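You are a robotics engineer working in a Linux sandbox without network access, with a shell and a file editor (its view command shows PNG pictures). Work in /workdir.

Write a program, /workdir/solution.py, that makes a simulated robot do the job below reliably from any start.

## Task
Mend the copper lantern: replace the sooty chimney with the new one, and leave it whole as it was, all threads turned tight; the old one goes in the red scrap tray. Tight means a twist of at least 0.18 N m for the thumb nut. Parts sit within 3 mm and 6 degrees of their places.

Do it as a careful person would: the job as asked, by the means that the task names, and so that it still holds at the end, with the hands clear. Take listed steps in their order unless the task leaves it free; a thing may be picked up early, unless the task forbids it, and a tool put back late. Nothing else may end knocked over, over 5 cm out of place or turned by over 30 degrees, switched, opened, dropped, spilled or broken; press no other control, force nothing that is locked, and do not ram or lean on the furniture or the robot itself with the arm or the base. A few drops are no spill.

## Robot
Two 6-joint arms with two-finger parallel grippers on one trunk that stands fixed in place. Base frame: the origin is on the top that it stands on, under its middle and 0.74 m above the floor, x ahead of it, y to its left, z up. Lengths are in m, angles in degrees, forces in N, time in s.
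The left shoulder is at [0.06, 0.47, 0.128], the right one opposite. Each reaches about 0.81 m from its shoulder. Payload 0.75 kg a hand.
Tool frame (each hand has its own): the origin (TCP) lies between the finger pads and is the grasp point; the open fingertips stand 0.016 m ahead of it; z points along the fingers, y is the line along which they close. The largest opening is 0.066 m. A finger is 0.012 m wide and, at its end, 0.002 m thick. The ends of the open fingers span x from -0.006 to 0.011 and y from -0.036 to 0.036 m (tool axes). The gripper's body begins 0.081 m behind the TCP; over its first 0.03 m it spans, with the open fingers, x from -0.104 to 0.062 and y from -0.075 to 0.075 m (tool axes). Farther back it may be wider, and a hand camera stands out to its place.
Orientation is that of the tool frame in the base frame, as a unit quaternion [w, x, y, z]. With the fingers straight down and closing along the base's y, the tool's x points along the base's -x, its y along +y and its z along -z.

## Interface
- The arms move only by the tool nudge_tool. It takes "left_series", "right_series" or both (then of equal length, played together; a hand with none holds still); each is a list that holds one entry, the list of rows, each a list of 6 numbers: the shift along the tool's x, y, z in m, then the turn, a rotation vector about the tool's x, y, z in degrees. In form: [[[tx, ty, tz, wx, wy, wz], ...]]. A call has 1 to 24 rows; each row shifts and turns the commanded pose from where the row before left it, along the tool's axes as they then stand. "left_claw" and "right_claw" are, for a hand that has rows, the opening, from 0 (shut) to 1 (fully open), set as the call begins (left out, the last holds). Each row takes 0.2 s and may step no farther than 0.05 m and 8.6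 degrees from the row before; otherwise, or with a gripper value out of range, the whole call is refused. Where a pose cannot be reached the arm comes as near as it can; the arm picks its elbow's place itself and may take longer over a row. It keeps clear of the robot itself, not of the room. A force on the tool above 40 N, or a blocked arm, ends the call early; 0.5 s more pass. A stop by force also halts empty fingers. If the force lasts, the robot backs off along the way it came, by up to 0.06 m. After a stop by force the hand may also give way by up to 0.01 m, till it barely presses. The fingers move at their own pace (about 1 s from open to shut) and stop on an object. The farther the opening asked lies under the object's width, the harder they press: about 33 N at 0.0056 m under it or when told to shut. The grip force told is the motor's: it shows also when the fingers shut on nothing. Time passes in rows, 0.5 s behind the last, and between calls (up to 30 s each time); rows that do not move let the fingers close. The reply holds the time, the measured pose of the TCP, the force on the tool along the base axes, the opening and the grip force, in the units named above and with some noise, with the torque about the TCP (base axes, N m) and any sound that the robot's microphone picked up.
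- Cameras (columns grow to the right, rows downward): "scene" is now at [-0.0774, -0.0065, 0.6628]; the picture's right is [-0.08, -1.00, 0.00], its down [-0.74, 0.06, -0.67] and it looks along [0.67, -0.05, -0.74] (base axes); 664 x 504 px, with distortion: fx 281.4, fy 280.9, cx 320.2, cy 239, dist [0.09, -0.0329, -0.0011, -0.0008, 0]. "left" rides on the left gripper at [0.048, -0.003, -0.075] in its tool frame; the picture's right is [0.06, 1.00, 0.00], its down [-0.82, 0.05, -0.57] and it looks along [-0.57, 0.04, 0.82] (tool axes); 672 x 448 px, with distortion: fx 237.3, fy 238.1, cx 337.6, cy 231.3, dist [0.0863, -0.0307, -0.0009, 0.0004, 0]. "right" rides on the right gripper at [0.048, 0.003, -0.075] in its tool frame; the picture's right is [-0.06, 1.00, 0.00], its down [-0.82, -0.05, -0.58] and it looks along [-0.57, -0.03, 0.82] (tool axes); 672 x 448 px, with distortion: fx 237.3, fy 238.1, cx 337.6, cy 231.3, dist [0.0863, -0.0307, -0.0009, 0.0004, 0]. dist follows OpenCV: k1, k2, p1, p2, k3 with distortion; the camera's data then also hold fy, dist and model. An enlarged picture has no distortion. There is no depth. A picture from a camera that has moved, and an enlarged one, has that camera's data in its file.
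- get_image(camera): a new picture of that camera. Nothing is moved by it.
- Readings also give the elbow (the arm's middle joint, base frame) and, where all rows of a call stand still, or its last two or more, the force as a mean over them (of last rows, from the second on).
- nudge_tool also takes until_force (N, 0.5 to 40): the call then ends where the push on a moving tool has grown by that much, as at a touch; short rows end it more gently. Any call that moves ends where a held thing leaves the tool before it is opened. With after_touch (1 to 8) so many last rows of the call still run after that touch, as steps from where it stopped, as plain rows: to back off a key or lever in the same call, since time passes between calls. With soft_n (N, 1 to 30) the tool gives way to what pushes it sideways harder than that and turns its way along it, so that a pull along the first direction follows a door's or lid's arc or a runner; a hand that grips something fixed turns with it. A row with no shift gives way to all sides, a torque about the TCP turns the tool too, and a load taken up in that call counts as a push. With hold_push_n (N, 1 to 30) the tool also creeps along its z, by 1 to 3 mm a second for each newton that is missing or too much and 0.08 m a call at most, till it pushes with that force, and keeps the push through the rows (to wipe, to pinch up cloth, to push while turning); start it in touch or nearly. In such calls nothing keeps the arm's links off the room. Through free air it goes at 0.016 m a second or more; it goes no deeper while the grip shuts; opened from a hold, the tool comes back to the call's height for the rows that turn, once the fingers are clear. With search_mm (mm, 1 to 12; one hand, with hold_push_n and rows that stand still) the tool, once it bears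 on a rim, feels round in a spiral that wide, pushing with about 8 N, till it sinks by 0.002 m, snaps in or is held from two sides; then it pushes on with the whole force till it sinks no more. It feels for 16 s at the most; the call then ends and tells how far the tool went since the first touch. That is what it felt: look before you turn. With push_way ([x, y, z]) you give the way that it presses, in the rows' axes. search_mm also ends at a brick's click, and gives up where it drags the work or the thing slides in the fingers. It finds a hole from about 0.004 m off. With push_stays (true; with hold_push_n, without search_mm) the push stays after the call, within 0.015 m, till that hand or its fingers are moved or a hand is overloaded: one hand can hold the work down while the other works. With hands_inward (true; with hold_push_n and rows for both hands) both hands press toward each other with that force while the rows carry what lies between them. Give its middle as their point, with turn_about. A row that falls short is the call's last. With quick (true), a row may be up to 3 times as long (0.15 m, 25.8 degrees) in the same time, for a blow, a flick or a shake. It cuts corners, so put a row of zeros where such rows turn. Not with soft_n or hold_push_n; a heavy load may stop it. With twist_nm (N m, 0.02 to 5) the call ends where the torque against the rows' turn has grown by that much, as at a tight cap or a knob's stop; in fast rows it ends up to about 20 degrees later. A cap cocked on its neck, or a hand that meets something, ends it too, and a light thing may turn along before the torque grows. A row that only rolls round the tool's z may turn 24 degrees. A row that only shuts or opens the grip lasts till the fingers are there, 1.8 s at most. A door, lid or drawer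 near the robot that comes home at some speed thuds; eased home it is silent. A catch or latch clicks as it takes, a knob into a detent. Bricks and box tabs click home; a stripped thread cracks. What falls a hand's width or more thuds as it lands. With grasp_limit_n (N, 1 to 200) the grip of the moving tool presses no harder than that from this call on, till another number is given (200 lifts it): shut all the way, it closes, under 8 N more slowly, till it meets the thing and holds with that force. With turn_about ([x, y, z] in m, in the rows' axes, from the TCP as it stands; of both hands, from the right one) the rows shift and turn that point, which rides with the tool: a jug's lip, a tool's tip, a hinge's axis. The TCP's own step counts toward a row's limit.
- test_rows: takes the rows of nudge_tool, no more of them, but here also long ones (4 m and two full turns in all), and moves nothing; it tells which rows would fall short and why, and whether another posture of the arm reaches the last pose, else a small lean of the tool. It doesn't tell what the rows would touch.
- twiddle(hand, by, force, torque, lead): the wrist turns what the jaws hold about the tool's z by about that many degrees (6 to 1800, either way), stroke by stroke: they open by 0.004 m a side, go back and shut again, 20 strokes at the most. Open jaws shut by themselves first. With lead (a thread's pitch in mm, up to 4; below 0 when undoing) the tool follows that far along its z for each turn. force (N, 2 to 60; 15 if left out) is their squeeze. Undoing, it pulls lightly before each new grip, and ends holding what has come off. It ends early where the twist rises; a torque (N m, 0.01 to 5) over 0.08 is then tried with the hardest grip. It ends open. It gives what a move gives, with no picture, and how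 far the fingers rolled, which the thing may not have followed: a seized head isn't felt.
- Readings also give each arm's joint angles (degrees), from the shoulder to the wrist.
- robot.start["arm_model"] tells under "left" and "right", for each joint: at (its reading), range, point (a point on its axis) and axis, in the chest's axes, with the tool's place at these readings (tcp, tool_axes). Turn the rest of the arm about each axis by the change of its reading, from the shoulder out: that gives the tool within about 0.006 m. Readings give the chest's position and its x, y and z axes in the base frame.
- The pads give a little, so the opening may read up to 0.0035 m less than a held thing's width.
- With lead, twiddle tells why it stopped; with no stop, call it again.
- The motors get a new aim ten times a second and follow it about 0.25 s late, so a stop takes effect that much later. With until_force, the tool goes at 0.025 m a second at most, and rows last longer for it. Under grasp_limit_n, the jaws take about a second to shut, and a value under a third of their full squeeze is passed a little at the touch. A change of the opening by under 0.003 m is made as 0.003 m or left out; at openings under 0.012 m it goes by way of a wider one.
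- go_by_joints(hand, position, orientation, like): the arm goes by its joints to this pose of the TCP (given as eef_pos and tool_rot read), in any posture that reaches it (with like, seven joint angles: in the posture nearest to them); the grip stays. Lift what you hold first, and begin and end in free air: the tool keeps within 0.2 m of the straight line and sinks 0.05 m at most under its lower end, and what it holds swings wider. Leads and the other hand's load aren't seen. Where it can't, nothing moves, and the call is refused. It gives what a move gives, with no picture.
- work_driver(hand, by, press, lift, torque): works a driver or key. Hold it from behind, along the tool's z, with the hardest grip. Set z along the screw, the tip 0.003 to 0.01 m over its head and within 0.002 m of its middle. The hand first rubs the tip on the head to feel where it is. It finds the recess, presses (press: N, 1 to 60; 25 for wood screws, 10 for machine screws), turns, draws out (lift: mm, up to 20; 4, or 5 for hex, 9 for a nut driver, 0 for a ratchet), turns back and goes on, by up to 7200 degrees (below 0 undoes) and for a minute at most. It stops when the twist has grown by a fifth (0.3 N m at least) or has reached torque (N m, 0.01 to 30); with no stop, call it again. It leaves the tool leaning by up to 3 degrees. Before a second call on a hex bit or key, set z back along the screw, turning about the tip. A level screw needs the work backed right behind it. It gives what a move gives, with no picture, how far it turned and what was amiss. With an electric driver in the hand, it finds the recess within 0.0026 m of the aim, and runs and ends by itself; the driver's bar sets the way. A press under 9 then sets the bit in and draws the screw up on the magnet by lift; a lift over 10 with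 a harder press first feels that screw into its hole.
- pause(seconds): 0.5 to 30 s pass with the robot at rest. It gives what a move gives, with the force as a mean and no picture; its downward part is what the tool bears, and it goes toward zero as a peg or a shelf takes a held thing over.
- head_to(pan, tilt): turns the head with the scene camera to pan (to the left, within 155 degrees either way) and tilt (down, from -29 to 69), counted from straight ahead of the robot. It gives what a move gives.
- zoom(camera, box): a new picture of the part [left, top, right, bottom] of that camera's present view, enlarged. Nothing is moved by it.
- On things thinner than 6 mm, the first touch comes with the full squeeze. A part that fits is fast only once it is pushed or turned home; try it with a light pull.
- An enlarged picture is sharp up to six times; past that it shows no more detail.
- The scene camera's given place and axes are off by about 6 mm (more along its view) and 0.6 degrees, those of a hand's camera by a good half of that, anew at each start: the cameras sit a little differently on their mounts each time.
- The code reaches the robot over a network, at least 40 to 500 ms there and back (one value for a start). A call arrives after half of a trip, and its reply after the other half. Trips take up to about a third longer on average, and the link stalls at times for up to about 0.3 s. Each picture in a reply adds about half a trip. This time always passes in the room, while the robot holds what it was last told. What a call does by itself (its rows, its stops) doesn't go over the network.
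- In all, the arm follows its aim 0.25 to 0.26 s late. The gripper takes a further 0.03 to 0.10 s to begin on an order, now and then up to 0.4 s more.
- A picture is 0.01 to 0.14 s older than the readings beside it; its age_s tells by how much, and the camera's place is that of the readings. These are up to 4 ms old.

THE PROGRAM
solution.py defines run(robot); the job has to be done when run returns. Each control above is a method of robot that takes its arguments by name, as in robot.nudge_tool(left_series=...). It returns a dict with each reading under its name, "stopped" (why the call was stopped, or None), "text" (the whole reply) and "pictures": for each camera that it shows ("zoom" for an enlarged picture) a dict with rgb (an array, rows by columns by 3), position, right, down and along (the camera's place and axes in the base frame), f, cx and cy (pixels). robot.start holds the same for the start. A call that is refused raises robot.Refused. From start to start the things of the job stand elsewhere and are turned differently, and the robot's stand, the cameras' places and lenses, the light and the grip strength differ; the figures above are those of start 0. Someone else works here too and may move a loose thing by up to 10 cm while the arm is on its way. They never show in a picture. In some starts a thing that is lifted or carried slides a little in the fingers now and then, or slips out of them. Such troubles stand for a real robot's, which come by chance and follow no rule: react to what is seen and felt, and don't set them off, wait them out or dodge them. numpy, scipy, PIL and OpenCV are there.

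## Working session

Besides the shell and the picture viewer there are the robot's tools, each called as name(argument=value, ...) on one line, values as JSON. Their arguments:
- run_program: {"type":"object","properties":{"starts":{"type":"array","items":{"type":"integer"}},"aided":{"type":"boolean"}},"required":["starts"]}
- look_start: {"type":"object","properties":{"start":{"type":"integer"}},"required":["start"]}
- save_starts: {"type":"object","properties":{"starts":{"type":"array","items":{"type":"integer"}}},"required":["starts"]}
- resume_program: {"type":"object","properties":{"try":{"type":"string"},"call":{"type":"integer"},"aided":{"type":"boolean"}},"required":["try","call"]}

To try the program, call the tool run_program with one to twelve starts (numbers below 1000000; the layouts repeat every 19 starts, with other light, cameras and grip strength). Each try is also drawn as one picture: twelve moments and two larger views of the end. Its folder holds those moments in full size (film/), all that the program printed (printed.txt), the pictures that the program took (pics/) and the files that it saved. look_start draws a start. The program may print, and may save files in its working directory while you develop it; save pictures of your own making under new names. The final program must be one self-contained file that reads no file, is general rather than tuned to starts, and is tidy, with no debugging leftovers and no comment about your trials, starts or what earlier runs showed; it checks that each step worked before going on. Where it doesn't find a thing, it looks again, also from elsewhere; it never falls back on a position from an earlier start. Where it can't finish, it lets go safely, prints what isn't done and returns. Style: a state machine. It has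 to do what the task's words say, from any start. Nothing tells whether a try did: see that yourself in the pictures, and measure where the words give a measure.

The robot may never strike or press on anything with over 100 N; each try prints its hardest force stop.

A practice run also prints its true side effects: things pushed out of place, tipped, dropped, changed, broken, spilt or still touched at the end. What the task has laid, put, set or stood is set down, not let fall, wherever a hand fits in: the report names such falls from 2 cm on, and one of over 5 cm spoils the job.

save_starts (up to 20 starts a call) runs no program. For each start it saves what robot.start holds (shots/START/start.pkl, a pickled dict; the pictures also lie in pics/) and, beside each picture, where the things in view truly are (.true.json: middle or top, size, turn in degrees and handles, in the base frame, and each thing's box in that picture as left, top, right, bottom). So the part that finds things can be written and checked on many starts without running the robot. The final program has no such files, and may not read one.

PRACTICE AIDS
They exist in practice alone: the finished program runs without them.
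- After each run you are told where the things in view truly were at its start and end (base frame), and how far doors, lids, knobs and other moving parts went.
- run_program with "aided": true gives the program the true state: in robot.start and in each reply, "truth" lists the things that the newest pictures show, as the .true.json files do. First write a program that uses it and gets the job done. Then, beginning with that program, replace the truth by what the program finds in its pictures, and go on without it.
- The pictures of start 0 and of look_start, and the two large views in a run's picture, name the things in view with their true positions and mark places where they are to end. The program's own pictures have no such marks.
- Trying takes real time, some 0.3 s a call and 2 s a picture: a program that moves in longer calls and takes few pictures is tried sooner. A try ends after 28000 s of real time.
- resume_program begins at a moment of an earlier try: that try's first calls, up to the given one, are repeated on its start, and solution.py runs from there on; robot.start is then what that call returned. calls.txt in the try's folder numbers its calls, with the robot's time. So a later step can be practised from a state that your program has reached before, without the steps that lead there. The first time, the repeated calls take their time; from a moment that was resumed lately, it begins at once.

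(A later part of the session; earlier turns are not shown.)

```bash
cd /workdir && cat src/e_world.py
```

```text
from d_arm import *
# ----------------------------------------------------------------------------
# What is where
# ----------------------------------------------------------------------------

BOARD_TOP, TRAY_FLOOR = 10 * MM, 4 * MM
SEEN, PLAIN, FALLEN = 0.57, 0.73, 6 * DEG
PINCH = pose([3 * MM, 0, 14 * MM])

# Colours as a View's tones less those of the grey board: the middle, and how far they spread.
COPPER = (-0.1, 0.80, 0.72), (0.90, 0.25, 0.25)
RED = (-0.2, 1.12, 0.48), (0.80, 0.40, 0.17)
BRASS = (0.0, 0.33, 0.87), (0.90, 0.20, 0.30)
AMBER = (0.05, 0.32, 0.70), (0.35, 0.26, 0.27)
GLASS = (0.8, -0.14, -0.08), (0.35, 0.14, 0.12)
SOOT = (-0.85, 0.28, 0.22), (0.95, 0.34, 0.24)
WOOD_THROUGH_AMBER = np.array([0.1, 0.3, 0.22])

# How a shape may be tipped when it leans on something (rotation vectors in degrees).
LEANINGS = {CHIMNEY: [(0, 55, 0), (0, 72, 0)], GLOBE: [(0, 55, 0), (0, 72, 0)], COWL: [(0, 35, 0), (0, 70, 0), (0, 140, 0)],
            YOKE: [(30, 0, 0), (55, 0, 0), (80, 0, 0), (130, 0, 0), (0, 22, 0)]}


class Part:
    """A thing on the board.

    A lantern part has a seat on the foot, with play mm to the sides; it is guided over the last entry mm down to that
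    and is clear of it lift mm higher. Fallen over, it may rest at one of slopes (degrees). grips tells how high on it
    it is gripped and how wide it is there (mm): when it stands, and when it has fallen.
    """

    doubted, fallen, yaw = False, False, 0.0

    def __init__(self, name, shape, colour, seat=(0, 0), play=0, entry=0, lift=0, slopes=(), grips=(), squeeze=15, round_=True):
        self.name, self.shape, self.colour, self.squeeze, self.round = name, shape, colour, squeeze, round_
        self.seat = pose([seat[0] * MM, 0, seat[1] * MM])
        self.play, self.entry, self.lift = play * MM, entry * MM, lift * MM
        self.slopes, self.grips = np.radians(slopes), np.array(grips) * MM
        self.base, self.local = None, None

    @property
    def grip(self):
        return self.grips[int(self.fallen), 0]

    @property
    def width(self):
        return self.grips[int(self.fallen), 1]

    @property
    def opening(self):
        return min(max(self.width + 13 * MM, 30 * MM), WIDEST)

    @property
    def known(self):
        return self.local is not None and (self.base is None or self.base.known)

    @property
    def pose(self):
        return self.local if self.base is None else self.base.pose @ self.local

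    @property
    def points(self):
        return apply(self.pose, self.shape.points)

    @property
    def askew(self):
        """Whether a part on the lantern lies beside its seat or across it."""
        miss = gap(self.seat, self.local)
        return norm(miss[:2]) > 5 * MM or not self.round and abs(wrap(miss[5], np.pi)) > 8 * DEG

    def put(self, local, base=None):
        """Notes that the part has this pose on base (the foot or a hand) or stands free."""
        self.local, self.base, self.doubted = local, base, False
        if local is not None and not isinstance(base, Arm):
            self.yaw, self.fallen = bearing(local[:3, 0]), base is None and tilt(local) > FALLEN

    def whole(self, T):
        """The part in that pose as a list of (shape, pose), with all edges that tell which way up it is."""
        return [(self.shape, T)] + [(YOKE_RING, T)] * (self.shape is YOKE)

    def off_end(self, angle):
        """An angle from the part's top, or from its nearer end if it is a tube, which stands on either."""
        return min(angle, np.pi - angle) if self.shape in TUBES else angle

    def nearest_seat(self):
        """The pose on the foot that is nearest to the noted one, of those that the part can have in its seat."""
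        miss = gap(self.seat, self.local)
        if self.shape is NUT:
            return self.seat @ upright(miss[2] * UP, miss[5])
        return shifted(self.seat, np.clip(miss[:3], -self.play, self.play) * FLAT)

    def landings(self):
        """Poses on the foot in which the part may end when it falls back toward its seat."""
        poses = [shifted(self.seat, height * UP) for height in (0, self.entry / 2, self.entry)]
        if not self.round:
            return poses + [self.seat @ upright([0, 0, 0], turn * DEG) for turn in range(10, 180, 10)]
        return poses + [poses[1] @ pose(axes=rot(rot(UP * turn * DEG)[:, 0] * 12 * DEG)) for turn in range(0, 360, 60)]

    def grasp(self, yaw, lean):
        """The tool's pose in the part's frame."""
        return pose([0, 0, self.grip], fingers_down(yaw, lean)) @ pose([0, 0, 10 * MM * np.sin(lean) ** 2]) @ inv(PINCH)

    def rests(self, leaning):
        """The poses in which the part can rest on a level top, or also lean on something, with its middle over the origin."""
        tips = [np.eye(3)[int(self.round)] * slope for slope in (0, *self.slopes)]
        tips += list(np.radians(LEANINGS[self.shape])) if leaning else []
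        return [self.shape.resting(rot(UP * (self.yaw + turn * DEG)) @ rot(tip)) for tip in tips
                for turn in ([0] if self.round and np.sin(norm(tip)) < 0.1 else range(-90, 270 if tip.any() else 90, 15))]


class World:
    def __init__(self):
        self.board = None
        self.foot = Part("lantern", FOOT, COPPER, grips=[(60, 5.4)], squeeze=60, round_=False)
        self.tray = Part("scrap tray", TRAY, RED, round_=False)
        self.new, self.old = (Part(name, CHIMNEY, colour, (0, 38), play=3, entry=10, lift=26,
                                   slopes=[90], grips=[(58, 30), (36, 30)])
                              for name, colour in (("new chimney", GLASS), ("sooty chimney", SOOT)))
        self.globe = Part("globe", GLOBE, AMBER, (0, 38), play=2, entry=10, lift=72,
                          slopes=[90], grips=[(70, 57), (45, 57)])
        self.cowl = Part("cowl", COWL, COPPER, (0, 122), play=3.5, entry=6, lift=6,
                         slopes=[110, 170], grips=[(20, 44), (9, 58)])
        self.yoke = Part("yoke", YOKE, BRASS, (0, 162), entry=16, lift=16,
                         slopes=[105], grips=[(3, 20), (20, 31)], squeeze=25, round_=False)
        self.nuts = [Part("thumb nut", NUT, BRASS, (x, 167), entry=11, lift=11,
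                          slopes=[38, 90, 180], grips=[(7, 25), (10, 25)], squeeze=25) for x in (-ROD_X, ROD_X)]
        self.parts = [self.foot, self.tray, self.new, self.old, self.globe, self.cowl, self.yoke] + self.nuts
        for part in self.parts[3:]:
            part.put(part.seat, self.foot)

    def group(self, base):
        """A thing with all that stands on it."""
        return [base] + [part for part in self.parts if part.base is base]

    def shapes(self, without=()):
        return [(part.shape, part.pose) for part in self.parts if part.known and part not in without]

    def inset(self, place):
        """How far a place lies within the board's edges."""
        return (BOARD_SIZE / 2 - abs(apply(inv(self.board), place)[..., :2])).min(-1)

    def level(self, place):
        """The height at which a thing rests at that place."""
        return BOARD_TOP + TRAY_FLOOR if self.in_tray(place) else BOARD_TOP * (self.inset(place) > -10 * MM)

    def in_tray(self, place):
        return self.tray.known and np.all(abs(apply(inv(self.tray.pose), place)[:2]) < TRAY.points.max(0)[:2] - 8 * MM)

    @property
    def scrapped(self):
        return self.old.known and self.old.base is None and self.in_tray(apply(self.old.pose, CHIMNEY.middle))


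def clearance(movers, obstacles, floor=BOARD_TOP - 6 * MM):
    """The least distance between two lists of (shape, pose), and from the first down to the floor."""
    least = FAR
    for shape, T in movers:
        middle = apply(T, shape.middle)
        least = min(least, (shape.points @ T[2, :3]).min() + T[2, 3] - floor)
        for other, U in obstacles:
            if norm(apply(U, other.middle) - middle) < shape.radius + other.radius + least:
                least = min(least, other.distance(apply(inv(U) @ T, shape.points)),
                            shape.distance(apply(inv(T) @ U, other.points)))
    return least


def ground_plan(things):
    """A search tree of the places over which these things, a list of (shape, pose), stand."""
    points = np.vstack([apply(T, shape.points) for shape, T in things])
    return cKDTree(points[points[:, 2] < 0.22, :2])


def levelled(T, motion):
    """The pose T, moved only by the level shift and the turn about the vertical that are in motion."""
    return upright([*(motion @ T)[:2, 3], T[2, 3]], rotvec(motion)[2]) @ pose(axes=T)


def find_board(view):
    """The pose of the board: the grey oblong with the most wood around it, or None."""
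    pitch = 5 * MM
    places = (grid(1.2, 1.6, pitch) + [0.35, 0, BOARD_TOP]).reshape(241, 321, 3)
    warmth = cv2.remap(view.tones[..., 2].copy(), view.project(places).astype(np.float32), None, cv2.INTER_LINEAR)
    cells = grid(0.76, 0.76, pitch)
    found = []
    for yaw in np.arange(0, 180, 2) * DEG:
        inset = (BOARD_SIZE / 2 - abs(cells @ rot(UP * yaw))[:, :2]).min(1).reshape(153, 153)
        inside, around = (inset > 0) & (inset < 40 * MM), (inset < 0) & (inset > -20 * MM)
        score = cv2.filter2D(warmth, -1, around / around.sum() - inside / inside.sum(), borderType=cv2.BORDER_CONSTANT)
        found.append((score.max(), upright(places.reshape(-1, 3)[score.argmax()], yaw)))
    score, board = max(found, key=lambda f: f[0])
    return board if score > 0.12 else None


class Search:
    """Looks over the whole board with one camera."""

    def __init__(self, world, camera, cover=()):
        self.world, self.camera, self.cover = world, camera, list(cover)
        self.view = camera.picture(apply(world.board, BOARD.points), 70 * MM)
        self.tones = self.view.tones - self.view.tone_at(apply(world.board, grid(*BOARD_SIZE * 0.9, 20 * MM)))
        self.on_board = self.view.silhouette([(BOARD, world.board)])

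    def patches(self, part, others):
        """Where the part's colour shows, and where other things would hide it."""
        middle, spread = part.colour
        if part.colour is AMBER:
            middle = middle + WOOD_THROUGH_AMBER * (1 - self.on_board[..., None])
        hidden = self.view.silhouette([thing for thing in others if thing[0] is not TRAY or part.colour is COPPER])
        return ((((self.tones - middle) / spread) ** 2).sum(2) < 1).astype(np.uint8) * (1 - hidden), hidden

    def misses(self, part):
        """Whether the part's place is in plain view and the part is not there."""
        coloured, hidden = self.patches(part, self.world.shapes(without=[part]) + self.cover)
        inside = self.view.silhouette([(part.shape, part.pose)])
        if (inside * hidden).sum() >= 0.4 * inside.sum() or not self.view.shows(part.points).all():
            return False
        score, T = self.view.match((coloured + 0.3 * hidden).astype(np.float32), part.shape, part.pose)
        return score < 0.2 or norm(gap(part.pose, T)[:2]) > 20 * MM

    def guesses(self, part, others):
        """Poses in which the part would explain a patch of its colour, with how well; the best first."""
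        view = self.view
        coloured, hidden = self.patches(part, others)
        likeness = (coloured + 0.3 * hidden).astype(np.float32)
        height = BOARD_TOP + min(part.shape.middle[2], 30 * MM)
        places = []
        for mask in (coloured * self.on_board, coloured):
            _, _, stats, centres = cv2.connectedComponentsWithStats(cv2.morphologyEx(mask, cv2.MORPH_OPEN, np.ones((3, 3))))
            for place in view.on_level(centres[1 + np.argsort(-stats[1:, cv2.CC_STAT_AREA])[:6]], height):
                if self.world.inset(place) > -0.12 and all(norm(place - other) > 10 * MM for other in places):
                    places.append(place)
        found = [view.match(likeness, part.shape, shifted(rest, place * FLAT + self.world.level(place) * UP))
                 for place in places for rest in part.rests(self.may_lean(part, place, others))]
        return sorted((f for f in found if f[0] > 0.25), key=lambda f: -f[0])

    def may_lean(self, part, place, others):
        """Whether another thing, or the board's edge, is close enough to that place for the part to lean on."""
        return part.shape in LEANINGS and min(abs(self.world.inset(place)), ground_plan(others).query(place[:2])[0]) < part.shape.radius + 15 * MM

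    def fit(self, view, part, T, level):
        """Fits a part, with what shows on it, from the pose T, keeping it level or not.

        Gives the weight of the edges found, which is less for an unlikely pose, their share, and the pose.
        """
        group = self.world.group(part)
        shown = part.whole(T) + [(p.shape, T @ p.local) for p in group[1:] if p.shape is not CHIMNEY]
        others = self.world.shapes(without=group) + self.cover
        turns = [0.3 * DEG, 0.3 * DEG, 0 if part.round else 8 * DEG] if level else [8 * DEG] * 3
        search, tries = (20 * MM, 2) if part.colour is SOOT else (8 * MM, 1)
        spread = [search, search, 4 * MM if part.entry else 0] + turns
        motion, share = view.fit(shown, others, pose(apply(T, part.shape.middle)), spread, search, tries + 3 * (level and part.round))
        weight = (share - 0.35) * len(view.edge_points([(shape, motion @ U) for shape, U in shown], others)[0])
        room = clearance([(part.shape, motion @ T)], others, -2 * FAR)
        weight *= 1 - np.clip(-room / (30 * MM) - 0.15, 0, 0.5) * (part.entry > 0)
        slope, propped = tilt(motion @ T), room < 4 * MM or abs(self.world.inset((motion @ T)[:3, 3])) < 0.8 * part.shape.radius
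        if level or tilt(T) < FALLEN and slope < (FALLEN if propped else 3 * FALLEN):
            return weight * (1.3 if level else 0.8), share, levelled(T, motion)
        unrest = min(abs(part.slopes - slope).min(), (9 if propped else 20) * DEG)
        return weight * (1 - unrest) * (slope > FALLEN), share, motion @ T

    def rocked(self, view, part, T):
        """Poses tipped a little from T, each moved along the line of sight until it rests on what is below."""
        middle = apply(T, part.shape.middle)
        level = self.world.level(middle)
        for tip in ((0, 0, 0), (12, 0, 0), (-12, 0, 0), (0, 8, 0), (0, -8, 0)):
            rest = shifted(part.shape.resting(T[:3, :3] @ rot(np.radians(tip))), level * UP)
            yield shifted(rest, view.on_level(view.project(middle), apply(rest, part.shape.middle)[2]) * FLAT)

    def best_fit(self, view, part, starts):
        """The best fit from these poses, and from others around the best so far."""
        fits = [self.fit(view, part, T, True) for T in starts if np.sin(tilt(T)) < 0.001]
        if part.shape is FOOT:
            place = max(fits, key=lambda fit: fit[0])[2][:3, 3]
            return max((self.fit(view, part, upright(place, part.yaw + turn * DEG), True) for turn in range(-90, 90, 6)), key=lambda fit: fit[1])
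        fits += [self.fit(view, part, T, False) for T in starts if len(part.slopes)]
        for _ in range(2):
            tipped = [T for _, _, T in sorted(fits, key=lambda fit: -fit[0])[:4] if tilt(T) > FALLEN]
            fits += [self.fit(view, part, guess, False) for T in tipped[:1] for guess in self.rocked(view, part, T)]
        return max(fits, key=lambda fit: fit[0])

    def find(self, part):
        """Notes where the part is and gives True, if it is in sight. A known part is only sought near where it was."""
        guesses = self.guesses(part, self.world.shapes(without=self.world.group(part)) + self.cover)
        if part.known:
            guesses = [(score, T) for score, T in guesses if norm(gap(part.pose, T)[:2]) < 0.15] + [(0.25, part.pose)] * part.fallen
        for _ in range(3):
            if not guesses:
                break
            best, place = guesses[0]
            ray = unit(apply(place, part.shape.middle) - self.view.pose[:3, 3])
            here = [norm(np.cross(ray, apply(T - place, part.shape.middle))) < 25 * MM for _, T in guesses]
            view = self.camera.picture(apply(place, part.shape.points), 25 * MM)
            weight, share, T = self.best_fit(view, part, [T for (score, T), near in zip(guesses, here) if near and score > 0.7 * best])
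            if weight > 17 and share > SEEN - 0.1 * (part.colour in (GLASS, AMBER) and best > 0.45):
                part.put(T)
                return True
            guesses = [guess for guess, near in zip(guesses, here) if not near]
        return False
```

```bash
cd /workdir && cat src/d_arm.py
```

```text
from c_vision import *
# ----------------------------------------------------------------------------
# The arms
# ----------------------------------------------------------------------------

JOINTS = [0, 1, 3, 4, 5, 6]
WIDEST = 66 * MM
LEAST_ELBOW = 20 * DEG
USUAL_SAG = np.radians([0, 1.0, 0.9, 0, -0.1, 0])

# How far the joints may truly be off their readings (variances): throughout, and from posture to posture.
LASTING_ERROR = np.diag(np.radians([0, 0.6, 0.7, 2.5, 2.2, 1.7]) ** 2)
PASSING_ERROR = np.diag(np.radians([0, 0.15, 0.15, 0.4, 0.4, 0.4]) ** 2)


class Trouble(Exception):
    """A step did not work out."""


class Chain:
    """The kinematics of one arm whose joints are off their readings by offsets."""

    def __init__(self, start, name):
        model, chest = start["arm_model"][name], np.array(start["chest position"])
        self.rest, self.offsets = np.radians(model["at"])[JOINTS], np.zeros(6)
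        self.low, self.high = (np.radians(model["range"])[JOINTS] + [2 * DEG, -2 * DEG]).T
        self.low[2] = LEAST_ELBOW
        self.points = np.array(model["point"])[JOINTS] + chest
        self.axes = unit(np.array(model["axis"])[JOINTS])
        self.tool = pose(model["tcp"] + chest, Rotation.from_matrix(np.array(model["tool_axes"]).T).as_matrix())
        self.shoulder, elbow, wrist = self.points[[1, 2, 4]]
        self.lengths = norm(elbow - self.shoulder), norm(wrist - elbow)
        self.wrist = apply(inv(self.tool), wrist)
        self.zero = self.rest[:3] - self.angles_to(wrist)

    def angles_to(self, wrist):
        way, (a, b) = wrist - self.shoulder, self.lengths
        d = norm(way)
        return np.array([self.axes[0, 2] * bearing(way),
                         np.arccos(way[2] / d) - np.arccos((a * a + d * d - b * b) / (2 * a * d)),
                         np.arccos((d * d - a * a - b * b) / (2 * a * b))])

    def links(self, joints):
        """The tool's pose, and a point on each joint's axis and its direction."""
        T, points, axes = np.eye(4), [], []
        for point, axis, angle in zip(self.points, self.axes, joints + self.offsets - self.rest):
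            points.append(apply(T, point))
            axes.append(T[:3, :3] @ axis)
            turn = rot(axis * angle)
            T = T @ pose(point - turn @ point, turn)
        return T @ self.tool, np.array(points), np.array(axes)

    def forward(self, joints):
        return self.links(joints)[0]

    def jacobian(self, joints, point=(0, 0, 0)):
        T, points, axes = self.links(joints)
        return np.vstack([np.cross(axes, apply(T, point) - points).T, axes.T])

    def spare_reach(self, target):
        return sum(self.lengths) - norm(apply(target, self.wrist) - self.shoulder)

    def inverse(self, target, like=None):
        """The joints that reach the target with the elbow up, and with the wrist bent the same way as in like; or None."""
        if not 0 < self.spare_reach(target) < 0.48:
            return None
        joints = np.r_[self.zero + self.angles_to(apply(target, self.wrist)), 0, 0, 0]
        straight, _, axes = self.links(joints - self.offsets)
        signs = np.sign(np.einsum("ij,ji->i", axes[3:], straight[:3, [2, 1, 2]]))
        joints[3:] = signs * Rotation.from_matrix(straight[:3, :3].T @ target[:3, :3]).as_euler("ZYZ")
        if abs(joints[3]) > 110 * DEG if like is None else like[4] < 0:
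            joints[3:] = wrap(joints[3:] * [1, -1, 1] + [np.pi, 0, np.pi])
        joints -= self.offsets
        joints += np.linalg.lstsq(self.jacobian(joints), gap(self.forward(joints), target), rcond=1e-3)[0]
        return joints if np.all((joints > self.low) & (joints < self.high)) else None


class Arm:
    """Drives one arm. Each joint rests within its play of aim + sag; both are learnt as it moves."""

    def __init__(self, robot, name):
        self.robot, self.name = robot, name
        self.motors, self.chain = Chain(robot.start, name), Chain(robot.start, name)
        self.take(robot.start)
        self.aim = self.joints - USUAL_SAG
        self.sag = USUAL_SAG.copy()
        self.play = np.radians([0.3, 0.55, 0.3, 0.1, 0.1, 0.3])
        self.errors = self.next_errors = np.zeros(6), LASTING_ERROR

    def take(self, reply):
        self.reply = reply
        joints = np.radians(reply[self.name + "_joint angles"])[JOINTS]
        miss = reply[self.name + "_eef_pos"] - self.motors.forward(joints)[:3, 3]
        rate = self.motors.jacobian(joints)[:3]
        self.joints = joints + rate.T @ np.linalg.solve(rate @ rate.T + 0.005 * np.eye(3), miss)
        self.read = self.motors.forward(self.joints)
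        self.width, self.squeeze = reply[self.name + "_grip_width"], reply[self.name + "_gripper_force"]
        self.force = np.array(reply[self.name + "_contact_force"])
        self.torque = np.array(reply[self.name + "_wrist_torque"])

    @property
    def tool(self):
        return self.chain.forward(self.joints)

    def correct(self, point, miss):
        """Sets the joints' offsets so that a point that rides with the tool rises and tilts by miss (a Kalman step)."""
        mean, doubt = self.errors
        rates = self.chain.jacobian(self.joints, point)[2:5]
        gain = rates.T @ np.linalg.inv(rates @ (doubt + PASSING_ERROR) @ rates.T)
        step = gain @ (miss + rates @ (self.chain.offsets - mean))
        self.chain.offsets = mean + (doubt + PASSING_ERROR) @ step
        self.next_errors = mean + doubt @ step, doubt - doubt @ gain @ rates @ doubt + 0.03 * PASSING_ERROR

    def move_on(self):
        """Keeps what the last correction in this posture says about the lasting offsets, and drops the rest."""
        self.errors = self.next_errors
        self.chain.offsets = self.errors[0]

    def joints_for(self, tool, near=True):
        joints = self.chain.inverse(tool, self.joints if near else None)
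        if joints is None:
            raise Trouble("a pose is out of reach")
        return joints

    def send(self, aims, opening=None, **options):
        """Commands these joint angles, one row each."""
        if opening is not None:
            options[self.name + "_claw"] = float(np.clip(opening / WIDEST, 0, 1))
        for first in range(0, len(aims), 24):
            batch = [self.aim] + list(aims[first:first + 24])
            poses = [self.motors.forward(joints) for joints in batch]
            steps = [inv(a) @ b for a, b in zip(poses, poses[1:])]
            options[self.name + "_series"] = [[np.r_[step[:3, 3], rotvec(step) / DEG].tolist() for step in steps]]
            self.take(self.robot.nudge_tool(**options))
            self.aim = batch[-1]
            if self.reply["stopped"]:
                self.aim = self.joints.copy()
                raise Trouble(self.reply["stopped"])
            if "out of reach" in self.reply["text"]:
                self.aim = self.joints - self.sag
                raise Trouble("the arm fell short of a pose")

    def jump(self, joints):
        """Commands a posture that is close by outright, so that the aim is known whatever it was."""
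        read = self.motors.forward(joints)
        x, y, z, w = Rotation.from_matrix(read[:3, :3]).as_quat()
        self.take(self.robot.go_by_joints(hand=self.name, position=read[:3, 3].tolist(), orientation=[w, x, y, z],
                                          like=np.insert(joints / DEG, 2, 0).tolist()))
        self.aim, self.sag = joints, USUAL_SAG.copy()

    def learn(self, before):
        moved, lag = self.joints - before, self.joints - self.aim
        share = 0.0 if abs(moved).max() > 5 * DEG else 0.35
        for j in range(6):
            way = np.sign(moved[j]) if abs(moved[j]) > 0.12 * DEG else np.sign(self.sag[j] - lag[j])
            extra = way * (self.sag[j] - lag[j]) - self.play[j]
            if abs(moved[j]) > 0.12 * DEG or extra > 0:
                self.sag[j] -= 0.7 * (1 - share) * way * extra
                self.play[j] = np.clip(self.play[j] + 0.7 * share * extra, 0, 2 * DEG)

    def follow(self, track, **options):
        """Leads the joints along a track of close postures, each aimed at from the far side of its play."""
        before = last = self.joints
        aims = [self.aim]
        for joints in track:
            way = np.sign(joints - last)
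            aims.append(np.where(abs(joints - last) > 1e-6, joints - self.sag + way * self.play, aims[-1]))
            last = joints
        self.send(aims[1:], **options)
        self.learn(before)

    def sweep(self, joints, speed=0.035, **options):
        """Goes to a posture, all joints together. Rows cannot lead through a straight wrist, so it jumps past that."""
        start, way = self.joints, joints - self.joints
        if start[4] * joints[4] < 0:
            before, after = np.clip((abs(start[4]) + np.array([-8, 8]) * DEG) / abs(way[4]), 0, 1)
            self.sweep(start + before * way, speed, **options)
            self.jump(start + after * way)
            way = joints - self.joints
        rates = [self.chain.jacobian(self.joints + part * way) @ way for part in np.linspace(0, 1, 5)]
        rows = max(max(norm(rate[:3]) / speed, norm(rate[3:]) / (6.5 * DEG)) for rate in rates)
        self.follow([self.joints + part * way for part in eased(rows)], **options)

    def glide(self, target, speed=0.012, **options):
        """Goes to a pose in a straight line."""
        start = self.tool
        way = gap(start, target)
        rows = max(norm(way[:3]) / speed, norm(way[3:]) / (5 * DEG))
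        self.follow([self.joints_for(between(start, target, share)) for share in eased(rows)], **options)

    def inch(self, target):
        """One small move toward the target, leaving alone the joints that need not move."""
        weights = np.array([1 / (0.2 * MM)] * 2 + [1 / (0.4 * MM)] + [1 / (0.5 * DEG)] * 3)
        jacobian = weights[:, None] * self.chain.jacobian(self.joints)
        miss = weights * gap(self.tool, target)
        free = np.ones(6, bool)
        for _ in range(2):
            step, part = np.zeros(6), jacobian[:, free]
            step[free] = np.linalg.solve(part.T @ part + np.eye(free.sum()) / (1.5 * DEG) ** 2, part.T @ miss)
            free &= np.abs(step) > 0.03 * DEG
        aim = np.where(step != 0, self.joints + step - self.sag + np.sign(step) * self.play, self.aim)
        self.send([self.aim + 0.7 * (aim - self.aim), aim])

    def settle(self, target, across=0.6 * MM, along=1.0 * MM, tries=8):
        """Closes in on a pose in free air, to within these distances across and along the vertical."""
        for _ in range(tries):
            miss = gap(self.tool, target)
            if norm(miss[:2]) < across and abs(miss[2]) < along and norm(miss[3:]) < 0.8 * DEG:
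                return
            before = self.joints
            if norm(miss[:3]) > 6 * MM or norm(miss[3:]) > 3 * DEG:
                self.glide(target)
            else:
                self.inch(target)
                self.learn(before)

    def relax(self, rows=2, **options):
        """Stays, with each joint's aim in the middle of its play so that the tool presses on nothing."""
        self.send([self.joints - self.sag] * rows, **options)

    def roll(self, angle, rate=20 * DEG, **options):
        count = int(np.ceil(abs(angle) / rate))
        self.send([self.aim + np.eye(6)[5] * angle * (k + 1) / count for k in range(count)], **options)


def steerable(joints, bend=10 * DEG):
    """Whether there is a posture, and its wrist is bent enough for rows to steer it."""
    return joints is not None and abs(joints[4]) > bend


def eased(rows):
    """Shares of a way that takes about that many rows at full speed, starting and ending gently."""
    speeds = np.r_[0.4, np.ones(max(int(np.ceil(rows - 1)), 0)), 0.5, 0.15]
    return np.cumsum(speeds) / speeds.sum()
```

```bash
cd /workdir && cat src/b_shapes.py; cat from178.py; cat full.py; cat dev/mk_near.py
```

```text
from a_geom import *
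# ----------------------------------------------------------------------------
# Shapes of the things (mm; each has its origin in the middle of its underside)
# ----------------------------------------------------------------------------

FAR = 0.04


def circle(radius, z, x=0.0, sides=32):
    a = np.arange(sides) * 2 * np.pi / sides
    return np.stack([x + radius * np.cos(a), radius * np.sin(a), np.full(sides, float(z))], 1)


def oblong(length, width, radius, z):
    corners = circle(radius / np.cos(np.pi / 16), z, sides=16) @ rot(UP * np.pi / 16)
    return corners + np.sign(corners) * [length / 2 - radius, width / 2 - radius, 0]


def rim(radius, z, x=0.0, sides=32):
    points = circle(radius, z, x, sides)
    return np.vstack([points, points[:1]]), UP if z else -UP


def lathe(profile, x=0.0, sides=32):
    return np.vstack([circle(radius, z, x, sides) for radius, z in profile])


def block(length, width, bottom, top, x=0.0, y=0.0):
    return np.array([[x + i * length / 2, y + j * width / 2, z] for i in (-1, 1) for j in (-1, 1) for z in (bottom, top)])


def hoop(radius, wire, z):
    section = circle(wire, 0, radius, 10)
    cuts = [section @ rot([0, k * np.pi / 6, 0]).T + [0, 0, z] for k in range(13)]
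    return [np.vstack(pair) for pair in zip(cuts, cuts[1:])]


class Shape:
    """Convex solids, lines on their faces (each with its face's normal), and masks: solids without useful edges.

    An edge that bends by more than crease degrees shows as a line; if by more than seam, it is where two solids join.
    """

    def __init__(self, solids, lines=(), masks=(), crease=40, seam=180):
        self.solids = [points * MM for points in (*solids, *masks)]
        self.hulls, edges = [], []
        for k, points in enumerate(self.solids):
            hull = ConvexHull(points)
            middle = hull.points.mean(0)
            planes = hull.equations[np.unique(hull.equations.round(5), axis=0, return_index=True)[1]]
            self.hulls.append((middle, np.linalg.norm(hull.points - middle, axis=1).max(), planes))
            for i, neighbours in enumerate(hull.neighbors):
                for j in neighbours[neighbours > i]:
                    n0, n1 = hull.equations[i, :3], hull.equations[j, :3]
                    if n0 @ n1 < 0.99999:
                        a, b = np.intersect1d(hull.simplices[i], hull.simplices[j])
                        shown = k < len(solids) and n0 @ n1 > np.cos(seam * DEG)
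                        edges.append((hull.points[a], hull.points[b], n0 * shown, n1 * shown, n0 @ n1 < np.cos(crease * DEG)))
        for points, normal in lines:
            edges += [(a * MM, b * MM, normal, normal, True) for a, b in zip(points, points[1:])]
        self.a, self.b, self.n0, self.n1, self.sharp = (np.array(column) for column in zip(*edges))
        points = np.vstack([np.linspace(a, b, int(norm(b - a) / (5 * MM)) + 2) for a, b in zip(self.a, self.b)])
        points = points[np.argsort(-np.linalg.norm(points - points.mean(0), axis=1))]
        self.top = points[:, 2].max()
        self.middle = (points.min(0) + points.max(0)) / 2
        self.radius = np.linalg.norm(points - self.middle, axis=1).max()
        self.points = points[np.unique((points / (5 * MM)).round(), axis=0, return_index=True)[1]]

    def resting(self, axes):
        """The pose in which the shape, turned to these axes, touches down with its middle over the origin."""
        return pose(-axes @ self.middle * FLAT - (np.vstack(self.solids) @ axes[2]).min() * UP, axes)

    def distance(self, points):
        """How far, at least, the nearest of these points lies outside the shape."""
        least = FAR
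        for middle, radius, planes in self.hulls:
            near = points[np.linalg.norm(points - middle, axis=1) < radius + least]
            if len(near):
                least = min(least, (near @ planes[:, :3].T + planes[:, 3]).max(1).min())
        return least

    def outline(self, eye):
        """The ends of the edges that show from eye (in the shape's frame)."""
        front0 = np.einsum("ij,ij->i", self.n0, eye - self.a) > 0
        front1 = np.einsum("ij,ij->i", self.n1, eye - self.a) > 0
        shown = (front0 != front1) | (self.sharp & front0)
        return self.a[shown], self.b[shown]

    def hides(self, eye, points, grow):
        """Which of the points lie behind this shape, grown by that much."""
        hidden = np.zeros(len(points), bool)
        rays = points - eye
        ways = unit(rays)
        for middle, radius, planes in self.hulls:
            near = np.flatnonzero(np.linalg.norm(np.cross(ways, middle - eye), axis=1) < radius + 2 * abs(grow))
            height = planes[:, :3] @ eye + planes[:, 3] - grow
            rate = rays[near] @ planes[:, :3].T
            at = -height / np.where(np.abs(rate) < 1e-12, 1e-12, rate)
            enters = np.where(rate < 0, at, 0).max(1, initial=0)
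            leaves = np.where(rate >= 0, at, 1).min(1, initial=1)
            hidden[near[enters < leaves]] = True
        return hidden


ROD_X = 50
FOOT = Shape([lathe([(65, 0), (66, 4), (62.7, 30), (58.1, 38)], sides=48), lathe([(22.2, 38), (22.2, 48)])]
             + [lathe([(2.7, 38), (2.87, 176.8), (2.2, 178)], x, 16) for x in (-ROD_X, ROD_X)],
             [rim(17.7, 48)], [lathe([(7, 38), (7, 48), (3, 58)], sides=8)], crease=45)
CHIMNEY = Shape([lathe([(15.85, 0), (15.85, 72)])], [rim(12.7, z) for z in (0, 72)])
GLOBE = Shape([lathe([(28.4, 0), (28.4, 90)])], [rim(24, z) for z in (0, 90)])
TUBES = CHIMNEY, GLOBE
COWL = Shape([lathe([(29.5, 6), (29.5, 9), (21.9, 11.9)], sides=40),
              lathe([(21.9, 11.9), (22, 29.3), (19, 37), (3, 40)], sides=40)], [], [lathe([(22.5, 0), (22.5, 6)], sides=16)])
YOKE = Shape([np.vstack([block(124, 19.9, 0.5, 4.5), block(123, 18.9, 0, 5)])],
             [rim(3.6, z, x, 20) for x in (-ROD_X, ROD_X) for z in (0, 5)], hoop(12.5, 3.3, 20), crease=60)
YOKE_RING = Shape(hoop(12.5, 3.3, 20), seam=40)
NUT = Shape([lathe([(6.5, 0), (6.5, 5)], sides=12), lathe([(13, 5), (13, 15)], sides=12)],
            [rim(3.2, z, sides=12) for z in (0, 15)])

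FINGER_EDGE = np.array([[12.7, 10.9, -5], [8.4, 1.6, 16], [8.4, -0.15, 16], [-1.5, -0.15, 16], [-16.6, 4.2, -26]])
FINGER_BODY = [np.vstack([FINGER_EDGE, [[-1.5, 1.6, 16], [16, 3, -20], [16, 18, -20], [-28, 7, -58], [-28, 36, -58], [16, 7, -58], [16, 36, -58]]]),
               np.array([[x, y, z] for x, z in ((16, -20), (25, -28), (31, -42), (30, -66), (0, -66)) for y in (4, 36)], float)]
FINGER_EDGES = {side: Shape([], [(FINGER_EDGE * [1, side, 1], np.array([1.0, 0, 0]))]) for side in (-1, 1)}
FINGERS = {side: Shape([points * [1, side, 1] for points in FINGER_BODY]) for side in (-1, 1)}
PALM = Shape([block(72, 150, -111, -81), block(104, 56, -135, -81, -52), block(30, 28, -110, -66, 47), block(70, 66, -225, -111)])
FOREARM = Shape([block(50, 56, 0, 320), block(72, 48, 190, 270, 11)])
TRAY_WALL = [oblong(130 - 2 * inset, 100 - 2 * inset, 10.5 - inset, z) for inset, z in ((0, 3), (0, 24), (2.6, 24.5), (2.6, 3))]
TRAY = Shape([np.vstack([oblong(125, 95, 8, 0), TRAY_WALL[0]])], [(np.vstack([ring, ring[:1]]), UP) for ring in TRAY_WALL[1:3]],
             [np.vstack([ring[[k - 1, k]] for ring in TRAY_WALL]) for k in range(16)], crease=120)
MAST = Shape([lathe([(55, 0), (55, 60)], sides=12), lathe([(35, 60), (35, 600)], sides=8)])
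ARM_BASE = Shape([lathe([(125, 0), (125, 25)], sides=8), lathe([(80, 25), (80, 80), (50, 170)], sides=8)])
BOARD_SIZE = np.array([620, 330]) * MM
BOARD = Shape([block(*BOARD_SIZE / MM, -1, 0)])
import sys; sys.path[:0]=['/workdir/dev']
from h import *
def run(robot):
    s0=pickle.load(open('/workdir/shots/178/start.pkl','rb'))
    now=dict(robot.start); 
    pics={c:robot.get_image(camera=c)['pictures'][c] for c in('scene','left','right')}
    robot,_=begin(robot); robot.start={**s0,**now,'pictures':pics}; J=Job(robot); S['most']=3
    J.prepare()
    for p in J.world.nuts+[J.world.yoke]: p.put(None)
    def stop(): raise AssertionError('enough')
    J.take_off=stop
    try: J.run(State.SURVEY)
    except Exception: flush('end'); print(traceback.format_exc()[-1500:])
import sys; sys.path[:0]=['/workdir/dev']
from h import *
def run(robot):
    robot,J=resume(robot)
    try: J.run(State.DECIDE if J.ready else State.PREPARE)
    except Exception: flush('end'); print(traceback.format_exc()[-1500:])
"""Parts that rest against the foot: can the hand get at them?"""
import sys; sys.path[:0]=['/workdir/dev']
from mock import *
import io,os
CASES=[('new',0),('new',90),('new',58),('globe',0),('globe',90),('globe',56),('cowl',0),('cowl',110),('cowl',170),('cowl',45),('yoke',0),('yoke',105),('yoke',51),('nut',0),('nut',38),('nut',90),('nut',180)]
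def one(a):
    name,slope=a; os.makedirs(f'/tmp/n{name}{slope}',exist_ok=True); os.chdir(f'/tmp/n{name}{slope}')
    rng=np.random.default_rng(slope); so=sys.stdout; out=''; t0=time.time()
    h.S['robot']=Mock(); h.S['views']=None
    for side in range(0,360,30):
        sys.stdout=io.StringIO(); J=job(10); W=J.world; H=J.hand; J.prepare(); J.survey()
        p=W.nuts[0] if name=='nut' else getattr(W,name)
        for q in W.parts[W.parts.index(p):] if p is not W.new else W.parts[4:]:
            if q is not p and not (name=='nut'): q.put(None)
        if name=='new': W.old.put(None)
        F=W.foot.pose[:3,3]; d=bearing(H.chain.shoulder-F)+side*DEG; e=rot(UP*d)[:,0]
        lean=slope in(58,56,45,51)
        yaw=(d+np.pi*(name!='cowl') if p.round else d+90*DEG)+rng.normal()*.25 if lean else rng.uniform(-np.pi,np.pi)
        if not p.round and not lean: yaw=d+np.pi/2*rng.choice([-1,1])+rng.normal()*.4
        R=p.shape.resting(rot(UP*yaw)@rot(np.eye(3)[int(p.round)]*slope*DEG))
        for r in np.arange(60,160,1.)*MM:
            T=shifted(R,F+r*e)
            if clearance([(p.shape,T)],[(FOOT,W.foot.pose)],-1)>rng.uniform(0,3)*MM: break
        p.put(T); res='.'
        def done(*a): raise AssertionError
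        H.pick_up=lambda part,grasp:(Route(H,H.hover(part,grasp()),part.opening).postures(),done())
        try:
            if not p.fallen:
                if not J.move(p,J.spots(p)[:3]): res='g'; p.fallen=True; H.gather(p)
            else: H.gather(p)
        except Trouble as x: res='X' if 'get at' in str(x) else 'R'
        except AssertionError: pass
        out+=res
    sys.stdout=so; print(f'{name:6}{slope:4} {out} {time.time()-t0:.0f}s',flush=True)
if __name__=='__main__':
    from multiprocessing import Pool
    cv2.setNumThreads(1); Pool(2).map(one,[c for c in CASES if len(sys.argv)<2 or c[0] in sys.argv[1:]],1)
```

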